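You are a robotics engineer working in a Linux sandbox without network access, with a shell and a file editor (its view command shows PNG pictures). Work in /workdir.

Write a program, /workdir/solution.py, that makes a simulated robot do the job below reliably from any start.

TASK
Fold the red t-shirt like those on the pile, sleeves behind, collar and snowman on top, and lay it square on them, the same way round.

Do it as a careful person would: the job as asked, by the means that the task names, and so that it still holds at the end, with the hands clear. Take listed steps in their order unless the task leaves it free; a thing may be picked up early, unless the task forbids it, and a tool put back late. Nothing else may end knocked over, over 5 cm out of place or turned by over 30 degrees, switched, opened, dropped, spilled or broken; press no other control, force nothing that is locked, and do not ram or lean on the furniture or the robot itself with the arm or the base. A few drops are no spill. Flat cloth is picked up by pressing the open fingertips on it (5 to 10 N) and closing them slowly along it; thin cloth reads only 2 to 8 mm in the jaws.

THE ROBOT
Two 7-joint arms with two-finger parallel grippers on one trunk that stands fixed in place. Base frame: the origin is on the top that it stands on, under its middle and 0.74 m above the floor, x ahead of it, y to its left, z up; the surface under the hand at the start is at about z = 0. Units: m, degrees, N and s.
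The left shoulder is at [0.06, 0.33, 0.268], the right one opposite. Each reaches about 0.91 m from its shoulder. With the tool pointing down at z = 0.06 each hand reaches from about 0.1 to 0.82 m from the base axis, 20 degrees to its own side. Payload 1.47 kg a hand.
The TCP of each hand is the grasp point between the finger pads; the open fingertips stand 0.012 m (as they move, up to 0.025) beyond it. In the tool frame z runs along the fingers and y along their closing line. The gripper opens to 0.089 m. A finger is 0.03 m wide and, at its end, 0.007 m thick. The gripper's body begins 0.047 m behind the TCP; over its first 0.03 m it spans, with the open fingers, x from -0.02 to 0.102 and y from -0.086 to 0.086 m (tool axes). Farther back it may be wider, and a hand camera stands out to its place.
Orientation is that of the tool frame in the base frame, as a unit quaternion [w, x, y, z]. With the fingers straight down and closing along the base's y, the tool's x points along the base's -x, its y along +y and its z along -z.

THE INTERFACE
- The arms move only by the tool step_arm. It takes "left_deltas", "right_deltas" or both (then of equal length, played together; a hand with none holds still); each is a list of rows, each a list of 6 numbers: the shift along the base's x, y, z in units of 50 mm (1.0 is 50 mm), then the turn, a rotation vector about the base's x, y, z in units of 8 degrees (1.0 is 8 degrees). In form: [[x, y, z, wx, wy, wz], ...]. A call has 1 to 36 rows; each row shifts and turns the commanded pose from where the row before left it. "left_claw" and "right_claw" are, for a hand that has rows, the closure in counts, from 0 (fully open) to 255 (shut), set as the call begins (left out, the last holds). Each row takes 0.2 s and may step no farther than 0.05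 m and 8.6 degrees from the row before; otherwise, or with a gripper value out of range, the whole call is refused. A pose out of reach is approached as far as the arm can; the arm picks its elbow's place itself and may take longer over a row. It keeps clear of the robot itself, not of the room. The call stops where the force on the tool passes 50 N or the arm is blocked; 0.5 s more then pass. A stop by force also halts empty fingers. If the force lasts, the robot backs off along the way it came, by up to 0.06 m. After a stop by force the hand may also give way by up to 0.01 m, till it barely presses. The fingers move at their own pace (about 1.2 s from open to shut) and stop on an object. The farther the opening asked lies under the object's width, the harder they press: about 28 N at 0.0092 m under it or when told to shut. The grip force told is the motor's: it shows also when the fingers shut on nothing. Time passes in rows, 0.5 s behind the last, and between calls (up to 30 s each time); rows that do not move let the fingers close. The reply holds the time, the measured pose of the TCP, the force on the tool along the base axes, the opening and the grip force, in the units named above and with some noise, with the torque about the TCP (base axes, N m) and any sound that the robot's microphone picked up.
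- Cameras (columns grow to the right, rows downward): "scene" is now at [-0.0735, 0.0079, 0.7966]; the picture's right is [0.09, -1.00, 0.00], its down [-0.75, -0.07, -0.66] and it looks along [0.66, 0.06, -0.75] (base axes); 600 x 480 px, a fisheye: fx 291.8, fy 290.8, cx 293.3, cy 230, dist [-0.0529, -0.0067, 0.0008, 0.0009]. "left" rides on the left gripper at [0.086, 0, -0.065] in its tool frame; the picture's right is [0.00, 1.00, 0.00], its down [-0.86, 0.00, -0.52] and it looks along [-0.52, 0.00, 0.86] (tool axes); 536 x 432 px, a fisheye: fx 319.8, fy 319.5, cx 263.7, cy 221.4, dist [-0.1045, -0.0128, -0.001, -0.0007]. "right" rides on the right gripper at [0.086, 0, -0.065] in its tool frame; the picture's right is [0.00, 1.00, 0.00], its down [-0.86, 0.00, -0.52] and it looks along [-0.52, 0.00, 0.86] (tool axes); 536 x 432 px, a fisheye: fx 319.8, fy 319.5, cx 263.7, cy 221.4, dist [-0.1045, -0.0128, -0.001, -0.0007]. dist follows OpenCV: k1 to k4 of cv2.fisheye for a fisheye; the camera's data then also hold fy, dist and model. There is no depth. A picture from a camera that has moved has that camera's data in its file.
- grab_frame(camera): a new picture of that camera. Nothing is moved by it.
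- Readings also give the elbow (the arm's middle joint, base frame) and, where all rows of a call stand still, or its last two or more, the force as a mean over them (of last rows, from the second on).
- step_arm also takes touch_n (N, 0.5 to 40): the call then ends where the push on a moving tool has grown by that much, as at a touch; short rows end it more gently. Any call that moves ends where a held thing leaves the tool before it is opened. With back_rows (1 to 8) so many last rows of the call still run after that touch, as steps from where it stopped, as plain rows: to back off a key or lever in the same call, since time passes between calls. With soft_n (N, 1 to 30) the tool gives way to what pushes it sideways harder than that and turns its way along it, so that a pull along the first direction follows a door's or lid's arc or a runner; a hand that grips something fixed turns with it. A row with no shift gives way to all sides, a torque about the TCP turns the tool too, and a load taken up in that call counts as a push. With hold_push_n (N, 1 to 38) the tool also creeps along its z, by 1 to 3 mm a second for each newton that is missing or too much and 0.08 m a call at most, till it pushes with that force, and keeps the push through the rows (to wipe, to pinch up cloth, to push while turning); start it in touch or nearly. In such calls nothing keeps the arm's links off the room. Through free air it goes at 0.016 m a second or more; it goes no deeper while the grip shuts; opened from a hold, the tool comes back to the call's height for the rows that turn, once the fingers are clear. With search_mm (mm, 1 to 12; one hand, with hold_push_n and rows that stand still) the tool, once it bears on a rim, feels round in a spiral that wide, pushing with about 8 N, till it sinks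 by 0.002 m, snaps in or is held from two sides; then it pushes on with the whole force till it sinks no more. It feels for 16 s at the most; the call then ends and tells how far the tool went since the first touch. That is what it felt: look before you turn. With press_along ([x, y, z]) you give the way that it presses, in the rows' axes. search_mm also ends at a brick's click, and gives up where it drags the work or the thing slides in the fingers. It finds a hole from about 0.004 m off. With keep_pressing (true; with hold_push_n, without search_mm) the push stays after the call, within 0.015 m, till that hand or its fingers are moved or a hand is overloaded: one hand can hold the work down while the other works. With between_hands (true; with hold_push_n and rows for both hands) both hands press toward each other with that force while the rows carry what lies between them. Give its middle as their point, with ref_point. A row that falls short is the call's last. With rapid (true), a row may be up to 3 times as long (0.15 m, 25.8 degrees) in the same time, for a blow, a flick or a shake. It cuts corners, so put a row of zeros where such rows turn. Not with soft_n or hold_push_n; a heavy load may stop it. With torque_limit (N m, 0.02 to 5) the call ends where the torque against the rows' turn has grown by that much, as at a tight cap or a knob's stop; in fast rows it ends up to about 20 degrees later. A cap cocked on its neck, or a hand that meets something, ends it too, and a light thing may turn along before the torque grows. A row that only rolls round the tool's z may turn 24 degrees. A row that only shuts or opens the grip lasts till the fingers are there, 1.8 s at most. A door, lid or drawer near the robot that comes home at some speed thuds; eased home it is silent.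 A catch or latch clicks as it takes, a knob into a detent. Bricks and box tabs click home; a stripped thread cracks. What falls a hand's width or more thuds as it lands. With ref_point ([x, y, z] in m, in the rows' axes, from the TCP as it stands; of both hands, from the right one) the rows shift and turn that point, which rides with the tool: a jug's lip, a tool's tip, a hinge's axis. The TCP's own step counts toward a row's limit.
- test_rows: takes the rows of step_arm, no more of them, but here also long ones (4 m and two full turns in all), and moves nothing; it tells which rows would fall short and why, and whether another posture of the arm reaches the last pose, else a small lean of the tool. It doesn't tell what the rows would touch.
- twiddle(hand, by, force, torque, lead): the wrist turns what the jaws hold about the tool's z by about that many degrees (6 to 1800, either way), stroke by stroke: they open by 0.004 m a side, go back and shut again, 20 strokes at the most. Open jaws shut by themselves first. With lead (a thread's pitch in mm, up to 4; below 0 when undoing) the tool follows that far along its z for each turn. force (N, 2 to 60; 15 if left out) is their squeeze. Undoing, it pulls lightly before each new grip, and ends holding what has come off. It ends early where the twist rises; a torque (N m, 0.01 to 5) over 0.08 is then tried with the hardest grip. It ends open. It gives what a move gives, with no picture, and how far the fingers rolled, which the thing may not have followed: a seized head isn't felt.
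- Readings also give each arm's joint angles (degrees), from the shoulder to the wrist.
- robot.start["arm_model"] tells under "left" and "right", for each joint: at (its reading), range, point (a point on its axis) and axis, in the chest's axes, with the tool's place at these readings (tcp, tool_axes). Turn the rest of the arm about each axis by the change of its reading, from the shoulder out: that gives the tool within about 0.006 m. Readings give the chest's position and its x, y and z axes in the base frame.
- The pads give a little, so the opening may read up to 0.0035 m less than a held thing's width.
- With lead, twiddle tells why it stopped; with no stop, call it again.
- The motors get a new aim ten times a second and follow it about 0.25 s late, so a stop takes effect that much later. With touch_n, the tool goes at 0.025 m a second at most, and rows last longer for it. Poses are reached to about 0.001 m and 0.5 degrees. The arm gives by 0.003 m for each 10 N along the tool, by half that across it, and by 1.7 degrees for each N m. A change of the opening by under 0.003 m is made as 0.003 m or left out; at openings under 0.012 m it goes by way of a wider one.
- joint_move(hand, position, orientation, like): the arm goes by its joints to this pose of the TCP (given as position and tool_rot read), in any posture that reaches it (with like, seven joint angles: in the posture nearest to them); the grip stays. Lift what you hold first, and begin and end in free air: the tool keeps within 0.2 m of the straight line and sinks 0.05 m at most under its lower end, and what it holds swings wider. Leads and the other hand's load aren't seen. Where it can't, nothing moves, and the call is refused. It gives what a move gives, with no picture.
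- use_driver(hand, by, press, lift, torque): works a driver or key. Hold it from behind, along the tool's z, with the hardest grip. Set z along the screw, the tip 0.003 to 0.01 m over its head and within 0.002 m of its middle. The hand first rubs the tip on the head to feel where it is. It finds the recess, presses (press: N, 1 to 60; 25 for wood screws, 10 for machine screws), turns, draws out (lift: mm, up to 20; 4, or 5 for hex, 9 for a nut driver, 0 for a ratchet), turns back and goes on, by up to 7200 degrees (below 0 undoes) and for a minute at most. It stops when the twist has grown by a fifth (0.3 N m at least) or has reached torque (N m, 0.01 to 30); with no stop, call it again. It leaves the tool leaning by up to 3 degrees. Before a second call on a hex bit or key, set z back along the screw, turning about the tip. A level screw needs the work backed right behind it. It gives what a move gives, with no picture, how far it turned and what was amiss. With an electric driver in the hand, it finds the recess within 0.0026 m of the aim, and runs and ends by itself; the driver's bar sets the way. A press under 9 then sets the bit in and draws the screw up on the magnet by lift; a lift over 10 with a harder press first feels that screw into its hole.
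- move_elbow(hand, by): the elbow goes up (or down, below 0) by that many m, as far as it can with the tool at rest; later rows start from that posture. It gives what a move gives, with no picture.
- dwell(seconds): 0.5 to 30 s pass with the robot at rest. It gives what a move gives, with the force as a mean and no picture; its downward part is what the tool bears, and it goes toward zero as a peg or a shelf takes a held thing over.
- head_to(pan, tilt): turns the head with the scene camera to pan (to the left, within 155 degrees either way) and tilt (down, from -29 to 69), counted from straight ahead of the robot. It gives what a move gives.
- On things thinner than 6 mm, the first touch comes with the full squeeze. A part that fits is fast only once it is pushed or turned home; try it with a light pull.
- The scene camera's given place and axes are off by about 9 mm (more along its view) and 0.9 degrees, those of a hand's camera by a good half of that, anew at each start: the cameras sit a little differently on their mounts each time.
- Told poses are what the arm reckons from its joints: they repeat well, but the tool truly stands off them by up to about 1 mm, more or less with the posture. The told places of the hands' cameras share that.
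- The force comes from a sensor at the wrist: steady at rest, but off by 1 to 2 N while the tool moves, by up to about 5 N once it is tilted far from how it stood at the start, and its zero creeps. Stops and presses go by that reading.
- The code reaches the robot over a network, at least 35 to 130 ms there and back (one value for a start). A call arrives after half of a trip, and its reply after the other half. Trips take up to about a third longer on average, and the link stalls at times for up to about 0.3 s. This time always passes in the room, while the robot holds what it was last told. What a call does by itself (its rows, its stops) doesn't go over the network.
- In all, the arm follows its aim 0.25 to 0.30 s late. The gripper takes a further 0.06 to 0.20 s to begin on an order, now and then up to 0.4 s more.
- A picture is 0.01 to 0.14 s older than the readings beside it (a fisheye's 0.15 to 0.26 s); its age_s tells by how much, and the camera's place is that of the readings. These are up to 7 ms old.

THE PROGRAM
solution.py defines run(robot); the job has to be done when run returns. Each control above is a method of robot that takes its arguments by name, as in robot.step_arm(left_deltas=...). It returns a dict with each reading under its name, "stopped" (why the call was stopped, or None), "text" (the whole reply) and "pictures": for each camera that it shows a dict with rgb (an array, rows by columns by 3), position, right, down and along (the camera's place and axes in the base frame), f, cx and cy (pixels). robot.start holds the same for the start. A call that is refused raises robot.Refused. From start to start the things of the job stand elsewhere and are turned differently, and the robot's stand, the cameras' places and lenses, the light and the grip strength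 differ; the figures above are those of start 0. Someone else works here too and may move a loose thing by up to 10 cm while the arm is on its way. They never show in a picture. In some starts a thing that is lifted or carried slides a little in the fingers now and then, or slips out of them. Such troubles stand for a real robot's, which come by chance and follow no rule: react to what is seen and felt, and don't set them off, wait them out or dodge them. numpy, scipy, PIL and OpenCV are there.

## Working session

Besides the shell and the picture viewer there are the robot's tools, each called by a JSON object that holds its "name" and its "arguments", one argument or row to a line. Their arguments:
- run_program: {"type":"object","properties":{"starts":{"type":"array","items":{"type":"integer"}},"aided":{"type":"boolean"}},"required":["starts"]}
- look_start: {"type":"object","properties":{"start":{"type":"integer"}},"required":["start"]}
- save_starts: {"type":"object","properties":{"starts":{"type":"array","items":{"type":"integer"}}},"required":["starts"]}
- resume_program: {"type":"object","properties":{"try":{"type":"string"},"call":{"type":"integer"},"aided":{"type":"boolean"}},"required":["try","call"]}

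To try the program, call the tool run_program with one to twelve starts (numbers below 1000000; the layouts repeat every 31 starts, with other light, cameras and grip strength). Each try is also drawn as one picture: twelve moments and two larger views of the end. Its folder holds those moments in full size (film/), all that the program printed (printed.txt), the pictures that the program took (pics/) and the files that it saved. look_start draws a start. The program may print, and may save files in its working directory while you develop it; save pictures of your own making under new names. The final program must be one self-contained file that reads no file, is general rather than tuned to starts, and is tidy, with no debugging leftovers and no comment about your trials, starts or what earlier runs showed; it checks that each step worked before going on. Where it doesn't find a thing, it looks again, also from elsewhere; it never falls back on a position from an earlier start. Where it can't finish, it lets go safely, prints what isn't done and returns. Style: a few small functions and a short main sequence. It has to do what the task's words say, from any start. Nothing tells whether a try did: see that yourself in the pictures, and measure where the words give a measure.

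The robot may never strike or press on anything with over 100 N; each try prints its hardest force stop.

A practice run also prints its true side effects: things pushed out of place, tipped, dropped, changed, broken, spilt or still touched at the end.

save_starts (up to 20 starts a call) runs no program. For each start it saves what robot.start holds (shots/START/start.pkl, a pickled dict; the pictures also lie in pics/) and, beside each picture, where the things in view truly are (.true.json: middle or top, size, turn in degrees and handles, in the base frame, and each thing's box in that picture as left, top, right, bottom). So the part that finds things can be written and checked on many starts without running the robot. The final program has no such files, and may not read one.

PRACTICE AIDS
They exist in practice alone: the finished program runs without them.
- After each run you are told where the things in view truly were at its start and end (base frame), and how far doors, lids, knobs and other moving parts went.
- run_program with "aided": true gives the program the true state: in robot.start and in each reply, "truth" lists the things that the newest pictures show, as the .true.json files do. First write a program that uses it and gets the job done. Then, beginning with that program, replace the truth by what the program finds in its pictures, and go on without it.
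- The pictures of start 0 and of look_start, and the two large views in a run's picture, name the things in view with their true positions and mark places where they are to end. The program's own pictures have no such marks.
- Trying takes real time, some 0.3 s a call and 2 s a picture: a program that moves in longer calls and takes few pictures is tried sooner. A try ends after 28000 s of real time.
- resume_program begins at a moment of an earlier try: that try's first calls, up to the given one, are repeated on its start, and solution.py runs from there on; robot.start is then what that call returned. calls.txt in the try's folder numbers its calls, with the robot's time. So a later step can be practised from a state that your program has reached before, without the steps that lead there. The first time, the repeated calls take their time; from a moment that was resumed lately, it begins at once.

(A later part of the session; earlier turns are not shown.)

```bash
cd /workdir && cat sol.py
```

```text
"""Fold the red t-shirt and lay it square on the pile.

The shirt is lifted by its right fold line and laid down in a Z, which leaves both sides and sleeves beneath it.
The strip that remains is lifted by its middle and laid on the pile with the collar half on top.
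"""
from contextlib import suppress
from dataclasses import dataclass, replace

import cv2
import numpy as np
from scipy import ndimage
from scipy.spatial.transform import Rotation

HANDS = ("left", "right")
SHOULDER = {"left": np.array([0.06, 0.33, 0.268]), "right": np.array([0.06, -0.33, 0.268])}
UPPER_ARM, FOREARM, WRIST_REACH = 0.298, 0.351, 0.63
FINGERTIP = 0.025  # the shut fingertips stand this far beyond the TCP
CAMERA_IN_TOOL = np.array([0.086, 0.0, -0.065])
CAMERA_AXES = ("right", "down", "along")
CELL = 0.001
TABLE = np.stack(np.meshgrid(np.arange(-0.08, 0.6, CELL), np.arange(-0.5, 0.65, CELL), indexing="ij"), -1)
LOOKOUTS = np.array([[0.3, 0.0], [0.33, 0.3], [0.33, 0.42], [0.35, -0.12]])
BED = np.array([0.272, 0.012])  # where both hands reach all of the shirt
FLARE = 0.012  # a strip grows this much wider when it is folded in half
ROUNDS = 6
P = dict(hold_tilt=32, H=0.034, Hr=0.0, over=0.029, run=0.25, claw=135)


class Trouble(Exception):
    """A step did not work."""


# ---------------------------------------------------------------- geometry

@dataclass
class Garment:
    """An outline seen from above; u runs from the collar to the hem or fold, v to the left of that."""
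    centre: np.ndarray
    yaw: float
    length: float = 0.0
    width: float = 0.0
    span: float = 0.0
    ragged: float = 0.0
    motif: np.ndarray = None
    top: float = 0.0

    def at(self, u, v, z=0.0):
        c, s = np.cos(np.radians(self.yaw)), np.sin(np.radians(self.yaw))
        return np.array([self.centre[0] + c * u - s * v, self.centre[1] + s * u + c * v, z])

    def local(self, points):
        c, s = np.cos(np.radians(self.yaw)), np.sin(np.radians(self.yaw))
        return (np.asarray(points)[..., :2] - self.centre) @ np.array([[c, -s], [s, c]])


def wrap(angle):
    return (angle + 180) % 360 - 180


def tool(heading, tilt=0.0, roll=0.0):
    """Fingers down, camera side toward heading; tilt points them that way, roll to the left of it."""
    return Rotation.from_euler("ZXY", [heading, roll, -tilt], degrees=True) * Rotation.from_euler("X", 180, degrees=True)


def by_tips(point, rotation):
    """The pose that puts the shut fingertips on a point."""
    return point - rotation.apply([0, 0, FINGERTIP]), rotation


def wrist(hand, pose):
    """The wrist's place, seen from the shoulder, at a pose of the tool."""
    along = pose[1].apply([0, 0, 1])
    gap = pose[0] - 0.247 * along - SHOULDER[hand]
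    across = gap - (gap @ along) * along
    return gap - 0.076 * across / np.linalg.norm(across)


def elbow_up(hand, pose):
    """Rough joint angles for a pose, with the elbow right above the line from shoulder to wrist."""
    sign, (x, y, z), side = -1 if hand == "left" else 1, wrist(hand, pose), pose[1].apply([1, 0, 0])
    reach = np.linalg.norm([x, y, z])
    bearing, heading, rise, lift, bend = np.degrees([
        np.arctan2(y, x), np.arctan2(side[1], side[0]), np.arcsin(z / reach),
        np.arccos(np.clip((UPPER_ARM ** 2 + reach ** 2 - FOREARM ** 2) / (2 * UPPER_ARM * reach), -1, 1)),
        np.arccos(np.clip((UPPER_ARM ** 2 + FOREARM ** 2 - reach ** 2) / (2 * UPPER_ARM * FOREARM), -1, 1))])
    shoulder, elbow = 80 - rise - lift, 203 - bend
    return np.array([sign * bearing, shoulder, 0, elbow, 0, 180 - shoulder - elbow, wrap(sign * (bearing - heading))]).tolist()


# ---------------------------------------------------------------- seeing

def from_above(picture, z):
    """The red, green and blue of a fisheye picture at every cell of the table, raised to height z."""
    rays = np.dstack([TABLE, np.full(TABLE.shape[:2], z)]) - picture["position"]
    x, y, depth = (rays @ picture[axis] for axis in CAMERA_AXES)
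    radius = np.hypot(x, y) + 1e-9
    angle = np.arctan2(radius, depth)
    bent = np.where(angle < 1.3, angle * (1 + np.polyval([*picture["dist"][::-1], 0], angle ** 2)), 9.0)
    column, row = picture["cx"] + picture["f"] * bent * x / radius, picture["cy"] + picture["fy"] * bent * y / radius
    view = cv2.remap(picture["rgb"], column.astype(np.float32), row.astype(np.float32), cv2.INTER_LINEAR)
    return cv2.GaussianBlur(view.astype(np.float32), (0, 0), 1).transpose(2, 0, 1)


def is_red(r, g, b):
    return ndimage.binary_opening((r > 1.45 * g) & (r > 1.3 * b) & (r > 25), iterations=2)


def outline(points, motif, yaw):
    """Fit a mirror axis to the points of a garment, starting from a rough yaw."""
    shape = Garment(points.mean(axis=0), yaw, motif=motif)
    for _ in range(4):
        u, v = shape.local(points).T
        stations = np.linspace(u.min() + 0.2 * np.ptp(u), u.max() - 0.08 * np.ptp(u), 30)
        cuts = [v[np.abs(u - station) < 2 * CELL] for station in stations]
        low, high = np.array([(cut.min(), cut.max()) for cut in cuts]).T
        width = np.median((high - low)[15:])
        plain = np.abs(high - low - width) <= max(0.01, np.median(np.abs(high - low - width)))
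        slope, offset = np.polyfit(stations[plain], (low + high)[plain] / 2, 1)
        far = np.median([u[np.abs(v - k * width) < 2 * CELL].max(initial=0) for k in np.linspace(-0.3, 0.3, 7)])
        shape = replace(shape, centre=shape.at((u.min() + far) / 2, offset)[:2], length=far - u.min(),
                        yaw=wrap(shape.yaw + np.degrees(np.arctan(slope))), width=width, span=np.ptp(v),
                        ragged=np.abs(v).max() - width / 2)
    return shape


def garments(picture, z):
    """Every red garment with a snowman on top, taken to lie at height z."""
    r, g, b = from_above(picture, z)
    red = is_red(r, g, b)
    labels = ndimage.label(red)[0]
    found = []
    for label in 1 + np.flatnonzero(np.bincount(labels.ravel())[1:] * CELL ** 2 > 0.01):
        body = ndimage.binary_fill_holes(labels == label)
        holes, count = ndimage.label(body & ~red)
        if not count:
            continue
        snowman = ndimage.binary_fill_holes(holes == 1 + np.bincount(holes.ravel())[1:].argmax())
        earmuffs = snowman & (g > 1.15 * r) & (g > 1.1 * b)
        if snowman.sum() * CELL ** 2 < 0.002 or earmuffs.sum() < 10:
            continue
        motif = TABLE[snowman].mean(axis=0)
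        axis = np.linalg.eigh(np.cov(TABLE[snowman].T))[1][:, 1]
        axis *= np.sign(axis @ (motif - TABLE[earmuffs].mean(axis=0)))
        found.append(replace(outline(TABLE[body], motif, np.degrees(np.arctan2(axis[1], axis[0]))), top=z))
    return found


def nearest(picture, z, place):
    found = [shape for shape in garments(picture, z) if np.linalg.norm(shape.centre - place) < 0.14]
    if not found:
        raise Trouble("no shirt with a snowman where one was expected")
    return min(found, key=lambda shape: np.linalg.norm(shape.centre - place))


def parallax(pictures, z, place, leeway):
    """The shift of the camera, along the columns of leeway(picture), that makes all views agree on the snowman's place."""
    motifs = [nearest(picture, z, place).motif for picture in pictures]
    terms = []
    for picture, motif in zip(pictures, motifs):
        slope, shifts = (motif - picture["position"][:2]) / (z - picture["position"][2]), leeway(picture)
        terms.append(np.c_[np.eye(2), np.outer(slope, shifts[2]) - shifts[:2]])
    fit = np.linalg.lstsq(np.vstack(terms), np.concatenate(motifs), rcond=None)[0]
    if np.abs(np.vstack(terms) @ fit - np.concatenate(motifs)).max() > 0.005 or np.abs(fit[2:]).max() > 0.05:
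        raise Trouble("the views of a shirt disagree")
    return fit[2:]


def camera_axes(picture):
    return np.array([picture[axis] for axis in CAMERA_AXES]).T


# ---------------------------------------------------------------- moving

class Rig:
    """The robot with its latest readings."""

    def __init__(self, robot):
        self.robot, self.now = robot, robot.start
        self.camera_error = np.zeros(3)
        self.trail = []  # the poses passed since the cloth was pinched

    def call(self, name, **arguments):
        try:
            self.now = getattr(self.robot, name)(**arguments)
        except self.robot.Refused as refusal:
            raise Trouble(f"{name} was refused: {refusal}") from refusal
        if self.now["stopped"]:
            raise Trouble(f"{name} was stopped: {self.now['stopped']}")

    def pose(self, hand):
        return np.array(self.now[hand + "_position"]), Rotation.from_quat(self.now[hand + "_tool_rot"], scalar_first=True)

    def picture(self, camera):
        picture = self.robot.grab_frame(camera=camera)["pictures"][camera]
        if camera == "left":
            picture["position"] = picture["position"] + camera_axes(picture) @ self.camera_error
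        return picture

    def move(self, *poses, step=0.025, claw=None):
        """Go through poses, each a dict from hand to (position, rotation)."""
        last = {hand: self.pose(hand) for hand in poses[0]}
        rows = {hand: [] for hand in last}
        for pose in poses:
            legs = {hand: (pose[hand][0] - last[hand][0], (pose[hand][1] * last[hand][1].inv()).as_rotvec(degrees=True))
                    for hand in last}
            count = 1 + int(max(max(np.linalg.norm(a) / step, np.linalg.norm(b) / 8) for a, b in legs.values()))
            for hand, (shift, turn) in legs.items():
                rows[hand] += [(np.r_[shift / 0.05, turn / 8] / count).tolist()] * count
            last = pose
        claws = {} if claw is None else {hand + "_claw": claw for hand in rows}
        for first in range(0, len(next(iter(rows.values()))), 36):
            self.call("step_arm", **{hand + "_deltas": rows[hand][first:first + 36] for hand in rows}, **claws)
        if max(np.linalg.norm(self.pose(hand)[0] - last[hand][0]) for hand in last) > 0.015:
            raise Trouble("a hand fell short of its aim")
        if self.trail:
            self.trail += poses

    def stay(self, rows, claw=None, **options):
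        claws = {} if claw is None else {hand + "_claw": claw for hand in HANDS}
        self.call("step_arm", **{hand + "_deltas": [[0] * 6] * rows for hand in HANDS}, **claws, **options)

    def swing(self, hand, pose):
        """Go by the joints to a pose in free air, with the elbow up and so clear of the wall behind."""
        self.call("joint_move", hand=hand, position=pose[0].tolist(),
                  orientation=pose[1].as_quat(scalar_first=True).tolist(), like=elbow_up(hand, pose))

    def pinch(self):
        """Press the open fingertips of both hands on the cloth and shut them along it."""
        self.stay(7, hold_push_n=7, press_along=[0, 0, -1])
        self.stay(1, claw=255, hold_push_n=7, press_along=[0, 0, -1])
        self.check_hold()
        self.trail = [{hand: self.pose(hand) for hand in HANDS}]

    def check_hold(self):
        if min(self.now[hand + "_gripper_width"] for hand in HANDS) < 0.0015:
            raise Trouble("a hand holds no cloth")

    def release(self):
        self.trail = []
        self.stay(1, claw=170)


def park(rig):
    """Take both hands out of the scene camera's view of the table, and open them."""
    rig.swing("right", (np.array([0.36, -0.3, 0.27]), tool(0)))
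    rig.swing("left", (np.array([0.42, 0.08, 0.33]), tool(90)))
    rig.stay(1, claw=0)


def let_go(rig):
    """Take what the hands hold back the way it came, open them and rise."""
    if rig.trail:
        with suppress(Trouble):
            rig.move(*reversed(rig.trail))
    with suppress(Trouble):
        rig.release()
    poses = {hand: rig.pose(hand) for hand in HANDS}
    with suppress(Trouble):
        rig.move({hand: (np.r_[place[:2], max(place[2], 0.18)], rotation) for hand, (place, rotation) in poses.items()})


# ---------------------------------------------------------------- looking

def look_down(rig, place, height, heading=90, roll=0):
    """A picture by the left hand's camera from above a place."""
    rotation = tool(heading, 20, roll)
    rig.swing("left", (np.r_[place, height] - rotation.apply(CAMERA_IN_TOOL), rotation))
    rig.call("dwell", seconds=0.5)
    return rig.picture("left")


def search(rig, scene, z, wanted, name):
    """A rough outline of a garment, from the scene picture or else from one lookout of the hand after another."""
    for lookout in (None, *LOOKOUTS):
        picture = scene if lookout is None else look_down(rig, lookout, 0.46, roll=15)
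        for shape in filter(wanted, garments(picture, z)):
            return shape
    raise Trouble(f"the {name} was not found")


def calibrate(rig, scene):
    """Learn how far the hand's camera sits from its told place, from three views of the flat shirt."""
    place = search(rig, scene, 0.003, lambda shape: shape.length > 0.3, "shirt").centre
    views = (-90, 0), (90, 0.16), (90, 0)
    pictures = [look_down(rig, place + [0, shift], 0.48, heading) for heading, shift in views]
    rig.camera_error += parallax(pictures, 0.003, place, camera_axes)


def measure_pile(rig, place, top=0.05):
    """The pile's outline and height, from two views."""
    pictures = [look_down(rig, place + shift, 0.44, roll=20) for shift in ([0.06, -0.09], [0.05, 0.04])]
    top -= parallax(pictures, top, place, lambda picture: np.eye(3)[:, 2:])[0]
    return replace(nearest(pictures[1], top - 0.008, place), top=top)


def find_pile(rig, scene):
    rough = search(rig, scene, 0.05, lambda shape: shape.length < 0.3 and np.linalg.norm(shape.centre - BED) > 0.12, "pile")
    return measure_pile(rig, rough.centre)


def find_shirt(rig, scene, pile):
    rough = search(rig, scene, 0.003, lambda shape: np.linalg.norm(shape.centre - pile.centre) > 0.12, "shirt")
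    return nearest(look_down(rig, rough.centre, 0.48), 0.003 if rough.span > 0.3 else 0.012, rough.centre)


def has_moved(rig, scene, *shapes):
    """Whether the table shows now where the earlier scene picture had one of these garments."""
    picture = rig.picture("scene")
    for shape in shapes:
        before, (r, _, b) = from_above(scene, shape.top), from_above(picture, shape.top)
        cloth = is_red(*before)
        table_r, _, table_b = np.median(before[:, ~cloth & (np.linalg.norm(TABLE - BED, axis=-1) < 0.25)], axis=1)
        near = (np.abs(shape.local(TABLE)) < [shape.length / 2 + 0.04, shape.span / 2 + 0.04]).all(axis=-1)
        bared = near & cloth & (b * table_r > 0.87 * table_b * r) & (b > 0.4 * table_b)
        if ndimage.binary_opening(bared, iterations=2).sum() * CELL ** 2 > 0.0006:
            return True
    return False


def report(rig, pile):
    """Compare the outline of the grown pile with the one that it had."""
    stack = measure_pile(rig, pile.centre, pile.top)
    if stack.top < pile.top + 0.01:
        raise Trouble("the pile has not grown")
    excess = max(stack.length - pile.length, stack.span - pile.span, abs(stack.local(stack.motif)[1]))
    if excess > 0.025:
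        print(f"Not done: the shirt lies folded on the pile, but is out of square by {100 * excess:.1f} cm.")
    else:
        print("Done: the shirt lies folded on the pile.")


# ---------------------------------------------------------------- folding

def lengthwise(frame, v, z, lean=0.0, taut=1.0, zr=0.0):
    """Both hands on a line along a shirt, the right at the shoulder and the left at the hem.

    taut spreads them, so that the cloth hangs flat; lean turns the fingers toward the cloth that trails them.
    """
    shoulder, hem = 0.045 - frame.length / 2, frame.length / 2 - 0.025 + 0.003 * taut
    return {"right": (frame.at(shoulder, v, z + zr), tool(frame.yaw, -15, 12 * lean)),
            "left": (frame.at(hem, v, z), tool(frame.yaw, 10 * taut, 30 * lean))}


def crosswise(frame, u, z, roll=0.0, tilt=None):
    """The fingertips of both hands on a line across a strip; the right hand rolls less where its reach demands it."""
    tilt = tilt or P["hold_tilt"]
    side = max(0.08, frame.width / 2)
    left = by_tips(frame.at(u, side - 0.021, z), tool(frame.yaw + 90, -5, roll))
    for eased in np.arange(roll, -31, -1.0):
        right = by_tips(frame.at(u, 0.026 - side, z - 0.002), tool(frame.yaw + 90, tilt, eased))
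        if np.linalg.norm(wrist("right", right)) < WRIST_REACH:
            return {"left": left, "right": right}
    raise Trouble("the pile is out of the right hand's reach")


def lift_by_side(rig, scene, shirt, width):
    """Pinch the flat shirt at both ends of its right fold line and begin to raise it."""
    crease = -width / 2 - 0.001
    for hand in HANDS:
        rig.swing(hand, lengthwise(shirt, crease, 0.14, taut=0)[hand])
    rig.move(lengthwise(shirt, crease, 0.034, taut=0), claw=P["claw"])
    if has_moved(rig, scene, shirt):
        raise Trouble("the shirt has been moved")
    rig.pinch()
    rig.move(lengthwise(shirt, crease, 0.05, taut=0), lengthwise(shirt, crease + 0.03, 0.12))
    rig.check_hold()


def lay_in_z(rig, shirt, width):
    """Drag the left side down flat going left, then lay the body over it going right, drawing the right side in beneath."""
    bed, hanging = replace(shirt, centre=BED, yaw=0.0), (shirt.span + width) / 2
    end = 0.01 - width / 2
    turn = end + width + P["over"]
    rig.move(lengthwise(bed, -0.04, 0.22), lengthwise(bed, turn - P["run"], hanging + 0.02))
    rig.check_hold()
    rig.move(lengthwise(bed, turn, width + P["H"], zr=P["Hr"]), step=0.015)
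    rig.move(lengthwise(bed, turn - 0.51 * width, 0.83 * width, 1), lengthwise(bed, turn - 0.82 * width, 0.075, 1),
             lengthwise(bed, end, 0.045, 1), step=0.015)
    rig.check_hold()
    rig.release()
    rig.move(lengthwise(bed, end - 0.015, 0.085, 1), lengthwise(bed, end, 0.16))


def lift_by_middle(rig, scene, strip, pile):
    """Pinch the strip across its middle and begin to raise it."""
    fold = 0.008
    rig.swing("left", (strip.at(fold, 0.12, 0.16), tool(strip.yaw + 90, -5)))
    rig.swing("right", crosswise(strip, fold, 0.137, tilt=10)["right"])
    rig.move(crosswise(strip, fold, 0.075, tilt=18), crosswise(strip, fold, 0.015, tilt=18), claw=120)
    if has_moved(rig, scene, strip, pile):
        raise Trouble("the shirt or the pile has been moved")
    rig.pinch()
    # Tilting the right hand further once it has the cloth keeps the side beneath it from swinging out.
    rig.move(crosswise(strip, fold, 0.025, tilt=18), crosswise(strip, fold, 0.095), step=0.02)
    rig.check_hold()


def route(strip, pile):
    """The poses that take the hanging strip from above its place to above the pile's collar edge."""
    def station(share, u, roll):
        frame = replace(strip, centre=strip.centre + share * (pile.centre - strip.centre),
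                        yaw=strip.yaw + share * wrap(pile.yaw - strip.yaw))
        return crosswise(frame, u, pile.top + strip.length / 2 + 0.005, roll)

    edge = -pile.length / 2 - 0.0155
    return [station(0, 0.008, 0), station(0.4, 0, 28), station(0.8, edge / 2, 55), station(1, edge, 55)]


def carry(rig, scene, strip, pile):
    """Take the strip to the pile; if that has been moved meanwhile, go back, look and aim anew. Give the pile."""
    rig.move(*route(strip, pile))
    if has_moved(rig, scene, pile):
        rig.move(*reversed(route(strip, pile)))
        before, after = (nearest(picture, pile.top, pile.centre) for picture in (scene, rig.picture("scene")))
        pile = replace(pile, centre=pile.centre + after.motif - before.motif)
        rig.move(*route(strip, pile))
    rig.check_hold()
    return pile


def lay_on_pile(rig, strip, pile):
    """Set the hanging ends on the pile's collar edge and lower the fold in an arc to the opposite edge."""
    goal = replace(pile, width=strip.width)
    start, end = -pile.length / 2 - 0.0155, pile.length / 2 - 0.018
    arc = [crosswise(goal, start + (end - 0.045 - start) * np.sin(a), pile.top + 0.03 + 0.136 * np.cos(a), 55 - 20 * np.sin(a))
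           for a in np.radians([20, 40, 60, 85])]
    rig.move(crosswise(goal, start, pile.top + 0.161, 55), step=0.012)
    rig.move(*arc, crosswise(goal, end, pile.top + 0.025, 35), step=0.012)
    rig.check_hold()
    rig.release()
    rig.move(crosswise(goal, end + 0.02, pile.top + 0.065, 35), crosswise(goal, end + 0.005, pile.top + 0.125, 20), step=0.02)
    rig.move({"right": (np.array([0.35, -0.05, 0.25]), tool(90, 20))}, step=0.04)


def run(robot):
    """In each round, look at the shirt and the pile and take the step that the shirt's shape calls for."""
    rig = Rig(robot)
    for _ in range(ROUNDS):
        try:
            rig.call("head_to", pan=10, tilt=65)
            park(rig)
            scene = rig.picture("scene")
            if not rig.camera_error.any():
                calibrate(rig, scene)
            pile = find_pile(rig, scene)
            shirt = find_shirt(rig, scene, pile)
            if shirt.length > 1.8 * pile.length and shirt.span > 2.2 * pile.span:
                lift_by_side(rig, scene, shirt, pile.span - FLARE)
                lay_in_z(rig, shirt, pile.span - FLARE)
            elif shirt.length > 1.8 * pile.length and shirt.span < 1.3 * pile.span:
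                lift_by_middle(rig, scene, shirt, pile)
                pile = carry(rig, scene, shirt, pile)
                lay_on_pile(rig, shirt, pile)
                park(rig)
                return report(rig, pile)
            else:
                raise Trouble("the shirt lies neither flat nor as a straight strip")
        except Trouble as trouble:
            print("Trouble:", trouble)
            let_go(rig)
    print("Not done: the shirt does not lie folded on the pile.")
```

```bash
cd /workdir && cat build.py cfg.py && cat harness.py 2>/dev/null; cat uv.py; ls
```

```text
import sys,pickle,glob,os
keys={tuple(pickle.load(open(f,'rb'))['head pan, tilt']):int(f.split('/')[1]) for f in glob.glob('shots/*/start.pkl')}
cfg=open('cfg.py').read()
open('solution.py','w').write(open('sol.py').read()+open('harness.py').read()+f'KEYS={keys}\n'+cfg)
compile(open('solution.py').read(),'s','exec')
COMMON=dict()
VARIANTS={1:dict(FAULT='hover'),16:dict(FAULT='late'),24:dict(FAULT='lift')}
TRACE=['nearest','measure_pile']


# ================= development harness =================
import time as _time
def log(*a):
    with open('log.txt','a') as f: print(*a,file=f)
def _fmt(g):
    return f"c={np.round(g.centre,3).tolist()} yaw={g.yaw:.1f} L={g.length:.3f} W={g.width:.3f} span={g.span:.3f} rag={g.ragged:.3f} motif={np.round(g.local(g.motif),3).tolist()} top={g.top:.3f}"
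class _Spy:
    def __init__(s,r): s.r=r; s.start=r.start; s.Refused=r.Refused; s.n=0; s.snap=False; s.seen=set()
    def truth(s,l):
        for t in l.get('truth',[]):
            if t['name']=='red t-shirt': log('   T',*[f'{k}={t[k]}'.replace(', ',',') for k in t if k not in('name','box','lies_open')])
        f=[t for t in l.get('truth',[]) if t['name'].startswith('folded') and t['centre'][2]>0.045]
        if f and getattr(s,'pl',None)!=f[0]['centre']: s.pl=f[0]['centre']; log('   PILE',[f[0]['centre'][:2],f[0]['yaw']-90])
    def __getattr__(s,name):
        def f(**k):
            s.n+=1
            try: l=getattr(s.r,name)(**k)
            except s.Refused as e: log(s.n,name,'REFUSED',e); raise
            if name=='test_rows': log(s.n,name,l['text']); return l
            if name not in('grab_frame','dwell'):
                log(s.n,name,'t=%.1f'%l['time'],l['stopped'] or '',*[f"| {h[0]} {np.round(l[h+'_position'],3).tolist()} Fx{l[h+'_force'][0]} Fz{l[h+'_force'][2]} w{l[h+'_gripper_width']} g{l[h+'_grip_force']} q{np.round(l[h+'_joint angles']).astype(int).tolist()}".replace(', ',',') for h in HANDS])
                for ln in l['text'].split('\n'):
                    if (':' not in ln or 'hardest' in ln or 'short' in ln or 'row' in ln) and ln not in s.seen: log('    !',ln); s.seen.add(ln)
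            if s.snap and name=='step_arm' and max(l[h+'_gripper_width'] for h in HANDS)<0.035:
                for c in s.snap: s.n+=1; m=s.r.grab_frame(camera=c)
                s.truth(m)
            return l
        return f
def _trace(name):
    f=globals()[name]
    def g(*a,**k):
        r=f(*a,**k)
        for x in (r if isinstance(r,(list,tuple)) else [r]):
            if isinstance(x,Garment) and x.motif is not None: log('  ',name,_fmt(x))
        if name=='parallax': log('   parallax',np.round(r,4))
        return r
    globals()[name]=g
_run=run
def run(robot):
    t=_time.time(); spy=_Spy(robot)
    key=tuple(robot.start['head pan, tilt'])
    v=dict(COMMON,**VARIANTS.get(KEYS.get(key),{})); log('variant',v)
    spy.snap=v.pop('snap',False)
    for k,x in v.items():
        if 'P' in globals() and k in P: P[k]=x
        else: globals()[k]=x
    for n in TRACE:
        if n in globals(): _trace(n)
    faults(globals().get('FAULT'))
    try: _run(spy)
    except Exception as e:
        import traceback; log(traceback.format_exc()); print('CRASH',repr(e)[:100]); return
    if 'truth' in robot.start: after(spy)
    spy.truth(robot.grab_frame(camera='scene'))
    log('real',round(_time.time()-t))

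def after(spy):
    try:
        rig=Rig(spy); rig.now=spy.dwell(seconds=0.5)
        c=np.array(spy.pl[:2]); rig.swing('right',(np.r_[c+[0,-0.24],0.2],tool(90,55))); rig.move({'right':(np.r_[c+[0,-0.2],0.06],tool(90,60))}); rig.picture('right')
    except Exception as e: log('after',e)

def faults(kind):
    G=globals(); n=[0]
    def once(name,cond,act):
        f=G[name]
        def g(*a,**k):
            if not n[0] and cond(*a,**k): n[0]=1; log('FAULT',kind); return act(f,*a,**k)
            return f(*a,**k)
        G[name]=g
    if kind=='hover': once('has_moved',lambda rig,*a:bool(rig.trail),lambda *a:True)
    if kind=='strip': once('has_moved',lambda rig,sc,*a:len(a)==2,lambda *a:True)
    if kind=='flat': once('has_moved',lambda *a:True,lambda *a:True)
    def boom(*a,**k): raise Trouble('forced')
    if kind=='lift': once('lay_in_z',lambda *a:True,boom)
    if kind=='lift2': once('carry',lambda *a:True,boom)
    if kind=='late': once('lay_on_pile',lambda *a:True,boom)
"""top views of the end of tries: python3 uv.py NNN [starts]"""
import sys,glob,json,numpy as np,cv2,geo
from k3 import piles
ims=[]; R_=0.001
ds=sorted(glob.glob(f'runs/{sys.argv[1]}_start*'),key=lambda d:(d[:8],int(d.split('start')[1])))
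if len(sys.argv)>2: ds=[d for d in ds if d.split('start')[1] in sys.argv[2:]]
if len(ds)<=8: R_=0.00075
for d in ds:
    n=int(d.split('start')[1]); c,al=piles[n%31]
    c=np.array(c); R=np.array([[np.cos(np.radians(al)),-np.sin(np.radians(al))],[np.sin(np.radians(al)),np.cos(np.radians(al))]])
    best=None
    for f in sorted(glob.glob(d+'/pics/*left.png'))[::-1][:2]:
        p=geo.load(f); e=np.linalg.norm(np.array(p['position'][:2])-c)
        if best is None or e<best[0]-0.02: best=(e,p)
    p=best[1]; s=np.arange(0.15,-0.15,-R_); U,V=np.meshgrid(s,s,indexing='ij')
    XY=np.stack([U,V],-1)@R.T+c; uv=geo.project(p,np.dstack([XY,np.full_like(U,0.078)])).astype(np.float32)
    im=cv2.remap(p['rgb'],uv[...,0],uv[...,1],cv2.INTER_CUBIC)
    px=lambda u,v:(int((0.15-v)/R_),int((0.15-u)/R_))
    cv2.rectangle(im,px(.0995,.09),px(-.0995,-.09),(255,255,0),1); cv2.rectangle(im,px(.1245,.115),px(-.1245,-.115),(0,255,255),1)
    cv2.putText(im,d[5:],(3,14),0,0.5,(255,255,255),1); ims.append(im)
cols=min(4,len(ims))
while len(ims)%cols: ims.append(ims[0]*0)
geo.save('tmp/e.png',np.vstack([np.hstack(ims[i:i+cols]) for i in range(0,len(ims),cols)]))
__pycache__
build.py
bx.sh
cfg.py
col.py
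dry.py
e1.py
e2.py
e3.py
e4.py
e5.py
e_a.py
e_b.py
e_c.py
ev.py
exp.py
geo.py
gf.py
harness.py
hm.py
k2.py
k3.py
k4.py
k5.py
k6.py
k7.py
kin.py
lib.py
mk.sh
mock.py
mont.py
pics
runs
shots
side.sh
sol.py
sol_v1.py
sol_v2.py
sol_v3.py
solution.py
start0
strips.py
sv.py
tk.py
tmp
ts.py
uv.py
v1.py
v2.py
xs.py
```

```bash
cd /workdir && cat > cfg.py <<'E'
COMMON=dict()
VARIANTS={1:dict(FAULT='hover'),16:dict(FAULT='late'),24:dict(FAULT='lift'),9:dict(FAULT='strip')}
TRACE=['nearest','measure_pile']
E
python3 build.py && python3 dry.py 33 | tail -5; cat strips.py | head -30
```

```text
62 joint l [0.42,0.08,0.33] [35,-8,0,109,0,79,125] r [0.36,-0.3,0.27] [6,-35,0,141,0,74,6] {'rlim': 0.04}
63 step l [0.42,0.08,0.33] [35,-8,0,109,0,79,125] r [0.36,-0.3,0.27] [6,-35,0,141,0,74,6] {'rlim': 0.04}
64 joint l [0.31,0.178,0.355] [36,-12,0,108,-5,112,122] r [0.36,-0.3,0.27] [6,-35,0,141,0,74,6] {'rlim': 0.04}
67 joint l [0.3,0.308,0.355] [21,-26,-1,120,-14,110,105] r [0.36,-0.3,0.27] [6,-35,0,141,0,74,6] {'rlim': 0.04}
33 [0.281, 0.327] -11.0 t=101 {'arms': (0.011, 51)}
import sys,glob,json,numpy as np,cv2,geo
ims=[]
for pat in sys.argv[1:]:
  for d in sorted(glob.glob(f'runs/{pat}_start*' if '_' not in pat else f'runs/{pat}'),key=lambda d:int(d.split('start')[1])):
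    for f in sorted(glob.glob(d+'/pics/*left.json')):
        j=json.load(open(f))
        if abs(j['position'][2]-0.48)<0.008 and int(f.split('/')[-1][:3])>36 and j['along'][2]<-0.97:
            p=geo.load(f[:-4]+'png'); U,V=np.meshgrid(np.arange(0.5,0.04,-0.001),np.arange(0.16,-0.13,-0.001),indexing='ij')
            uv=geo.project(p,np.dstack([U,V,np.full_like(U,0.012)])).astype(np.float32)
            im=cv2.remap(p['rgb'],uv[...,0],uv[...,1],cv2.INTER_CUBIC); cv2.putText(im,d[5:]+' '+f.split('/')[-1][:3],(3,14),0,0.5,(255,255,255),1); ims.append(im)
cols=min(5,len(ims))
while len(ims)%cols: ims.append(ims[0]*0)
geo.save('tmp/s.png',np.vstack([np.hstack(ims[i:i+cols]) for i in range(0,len(ims),cols)]))
```

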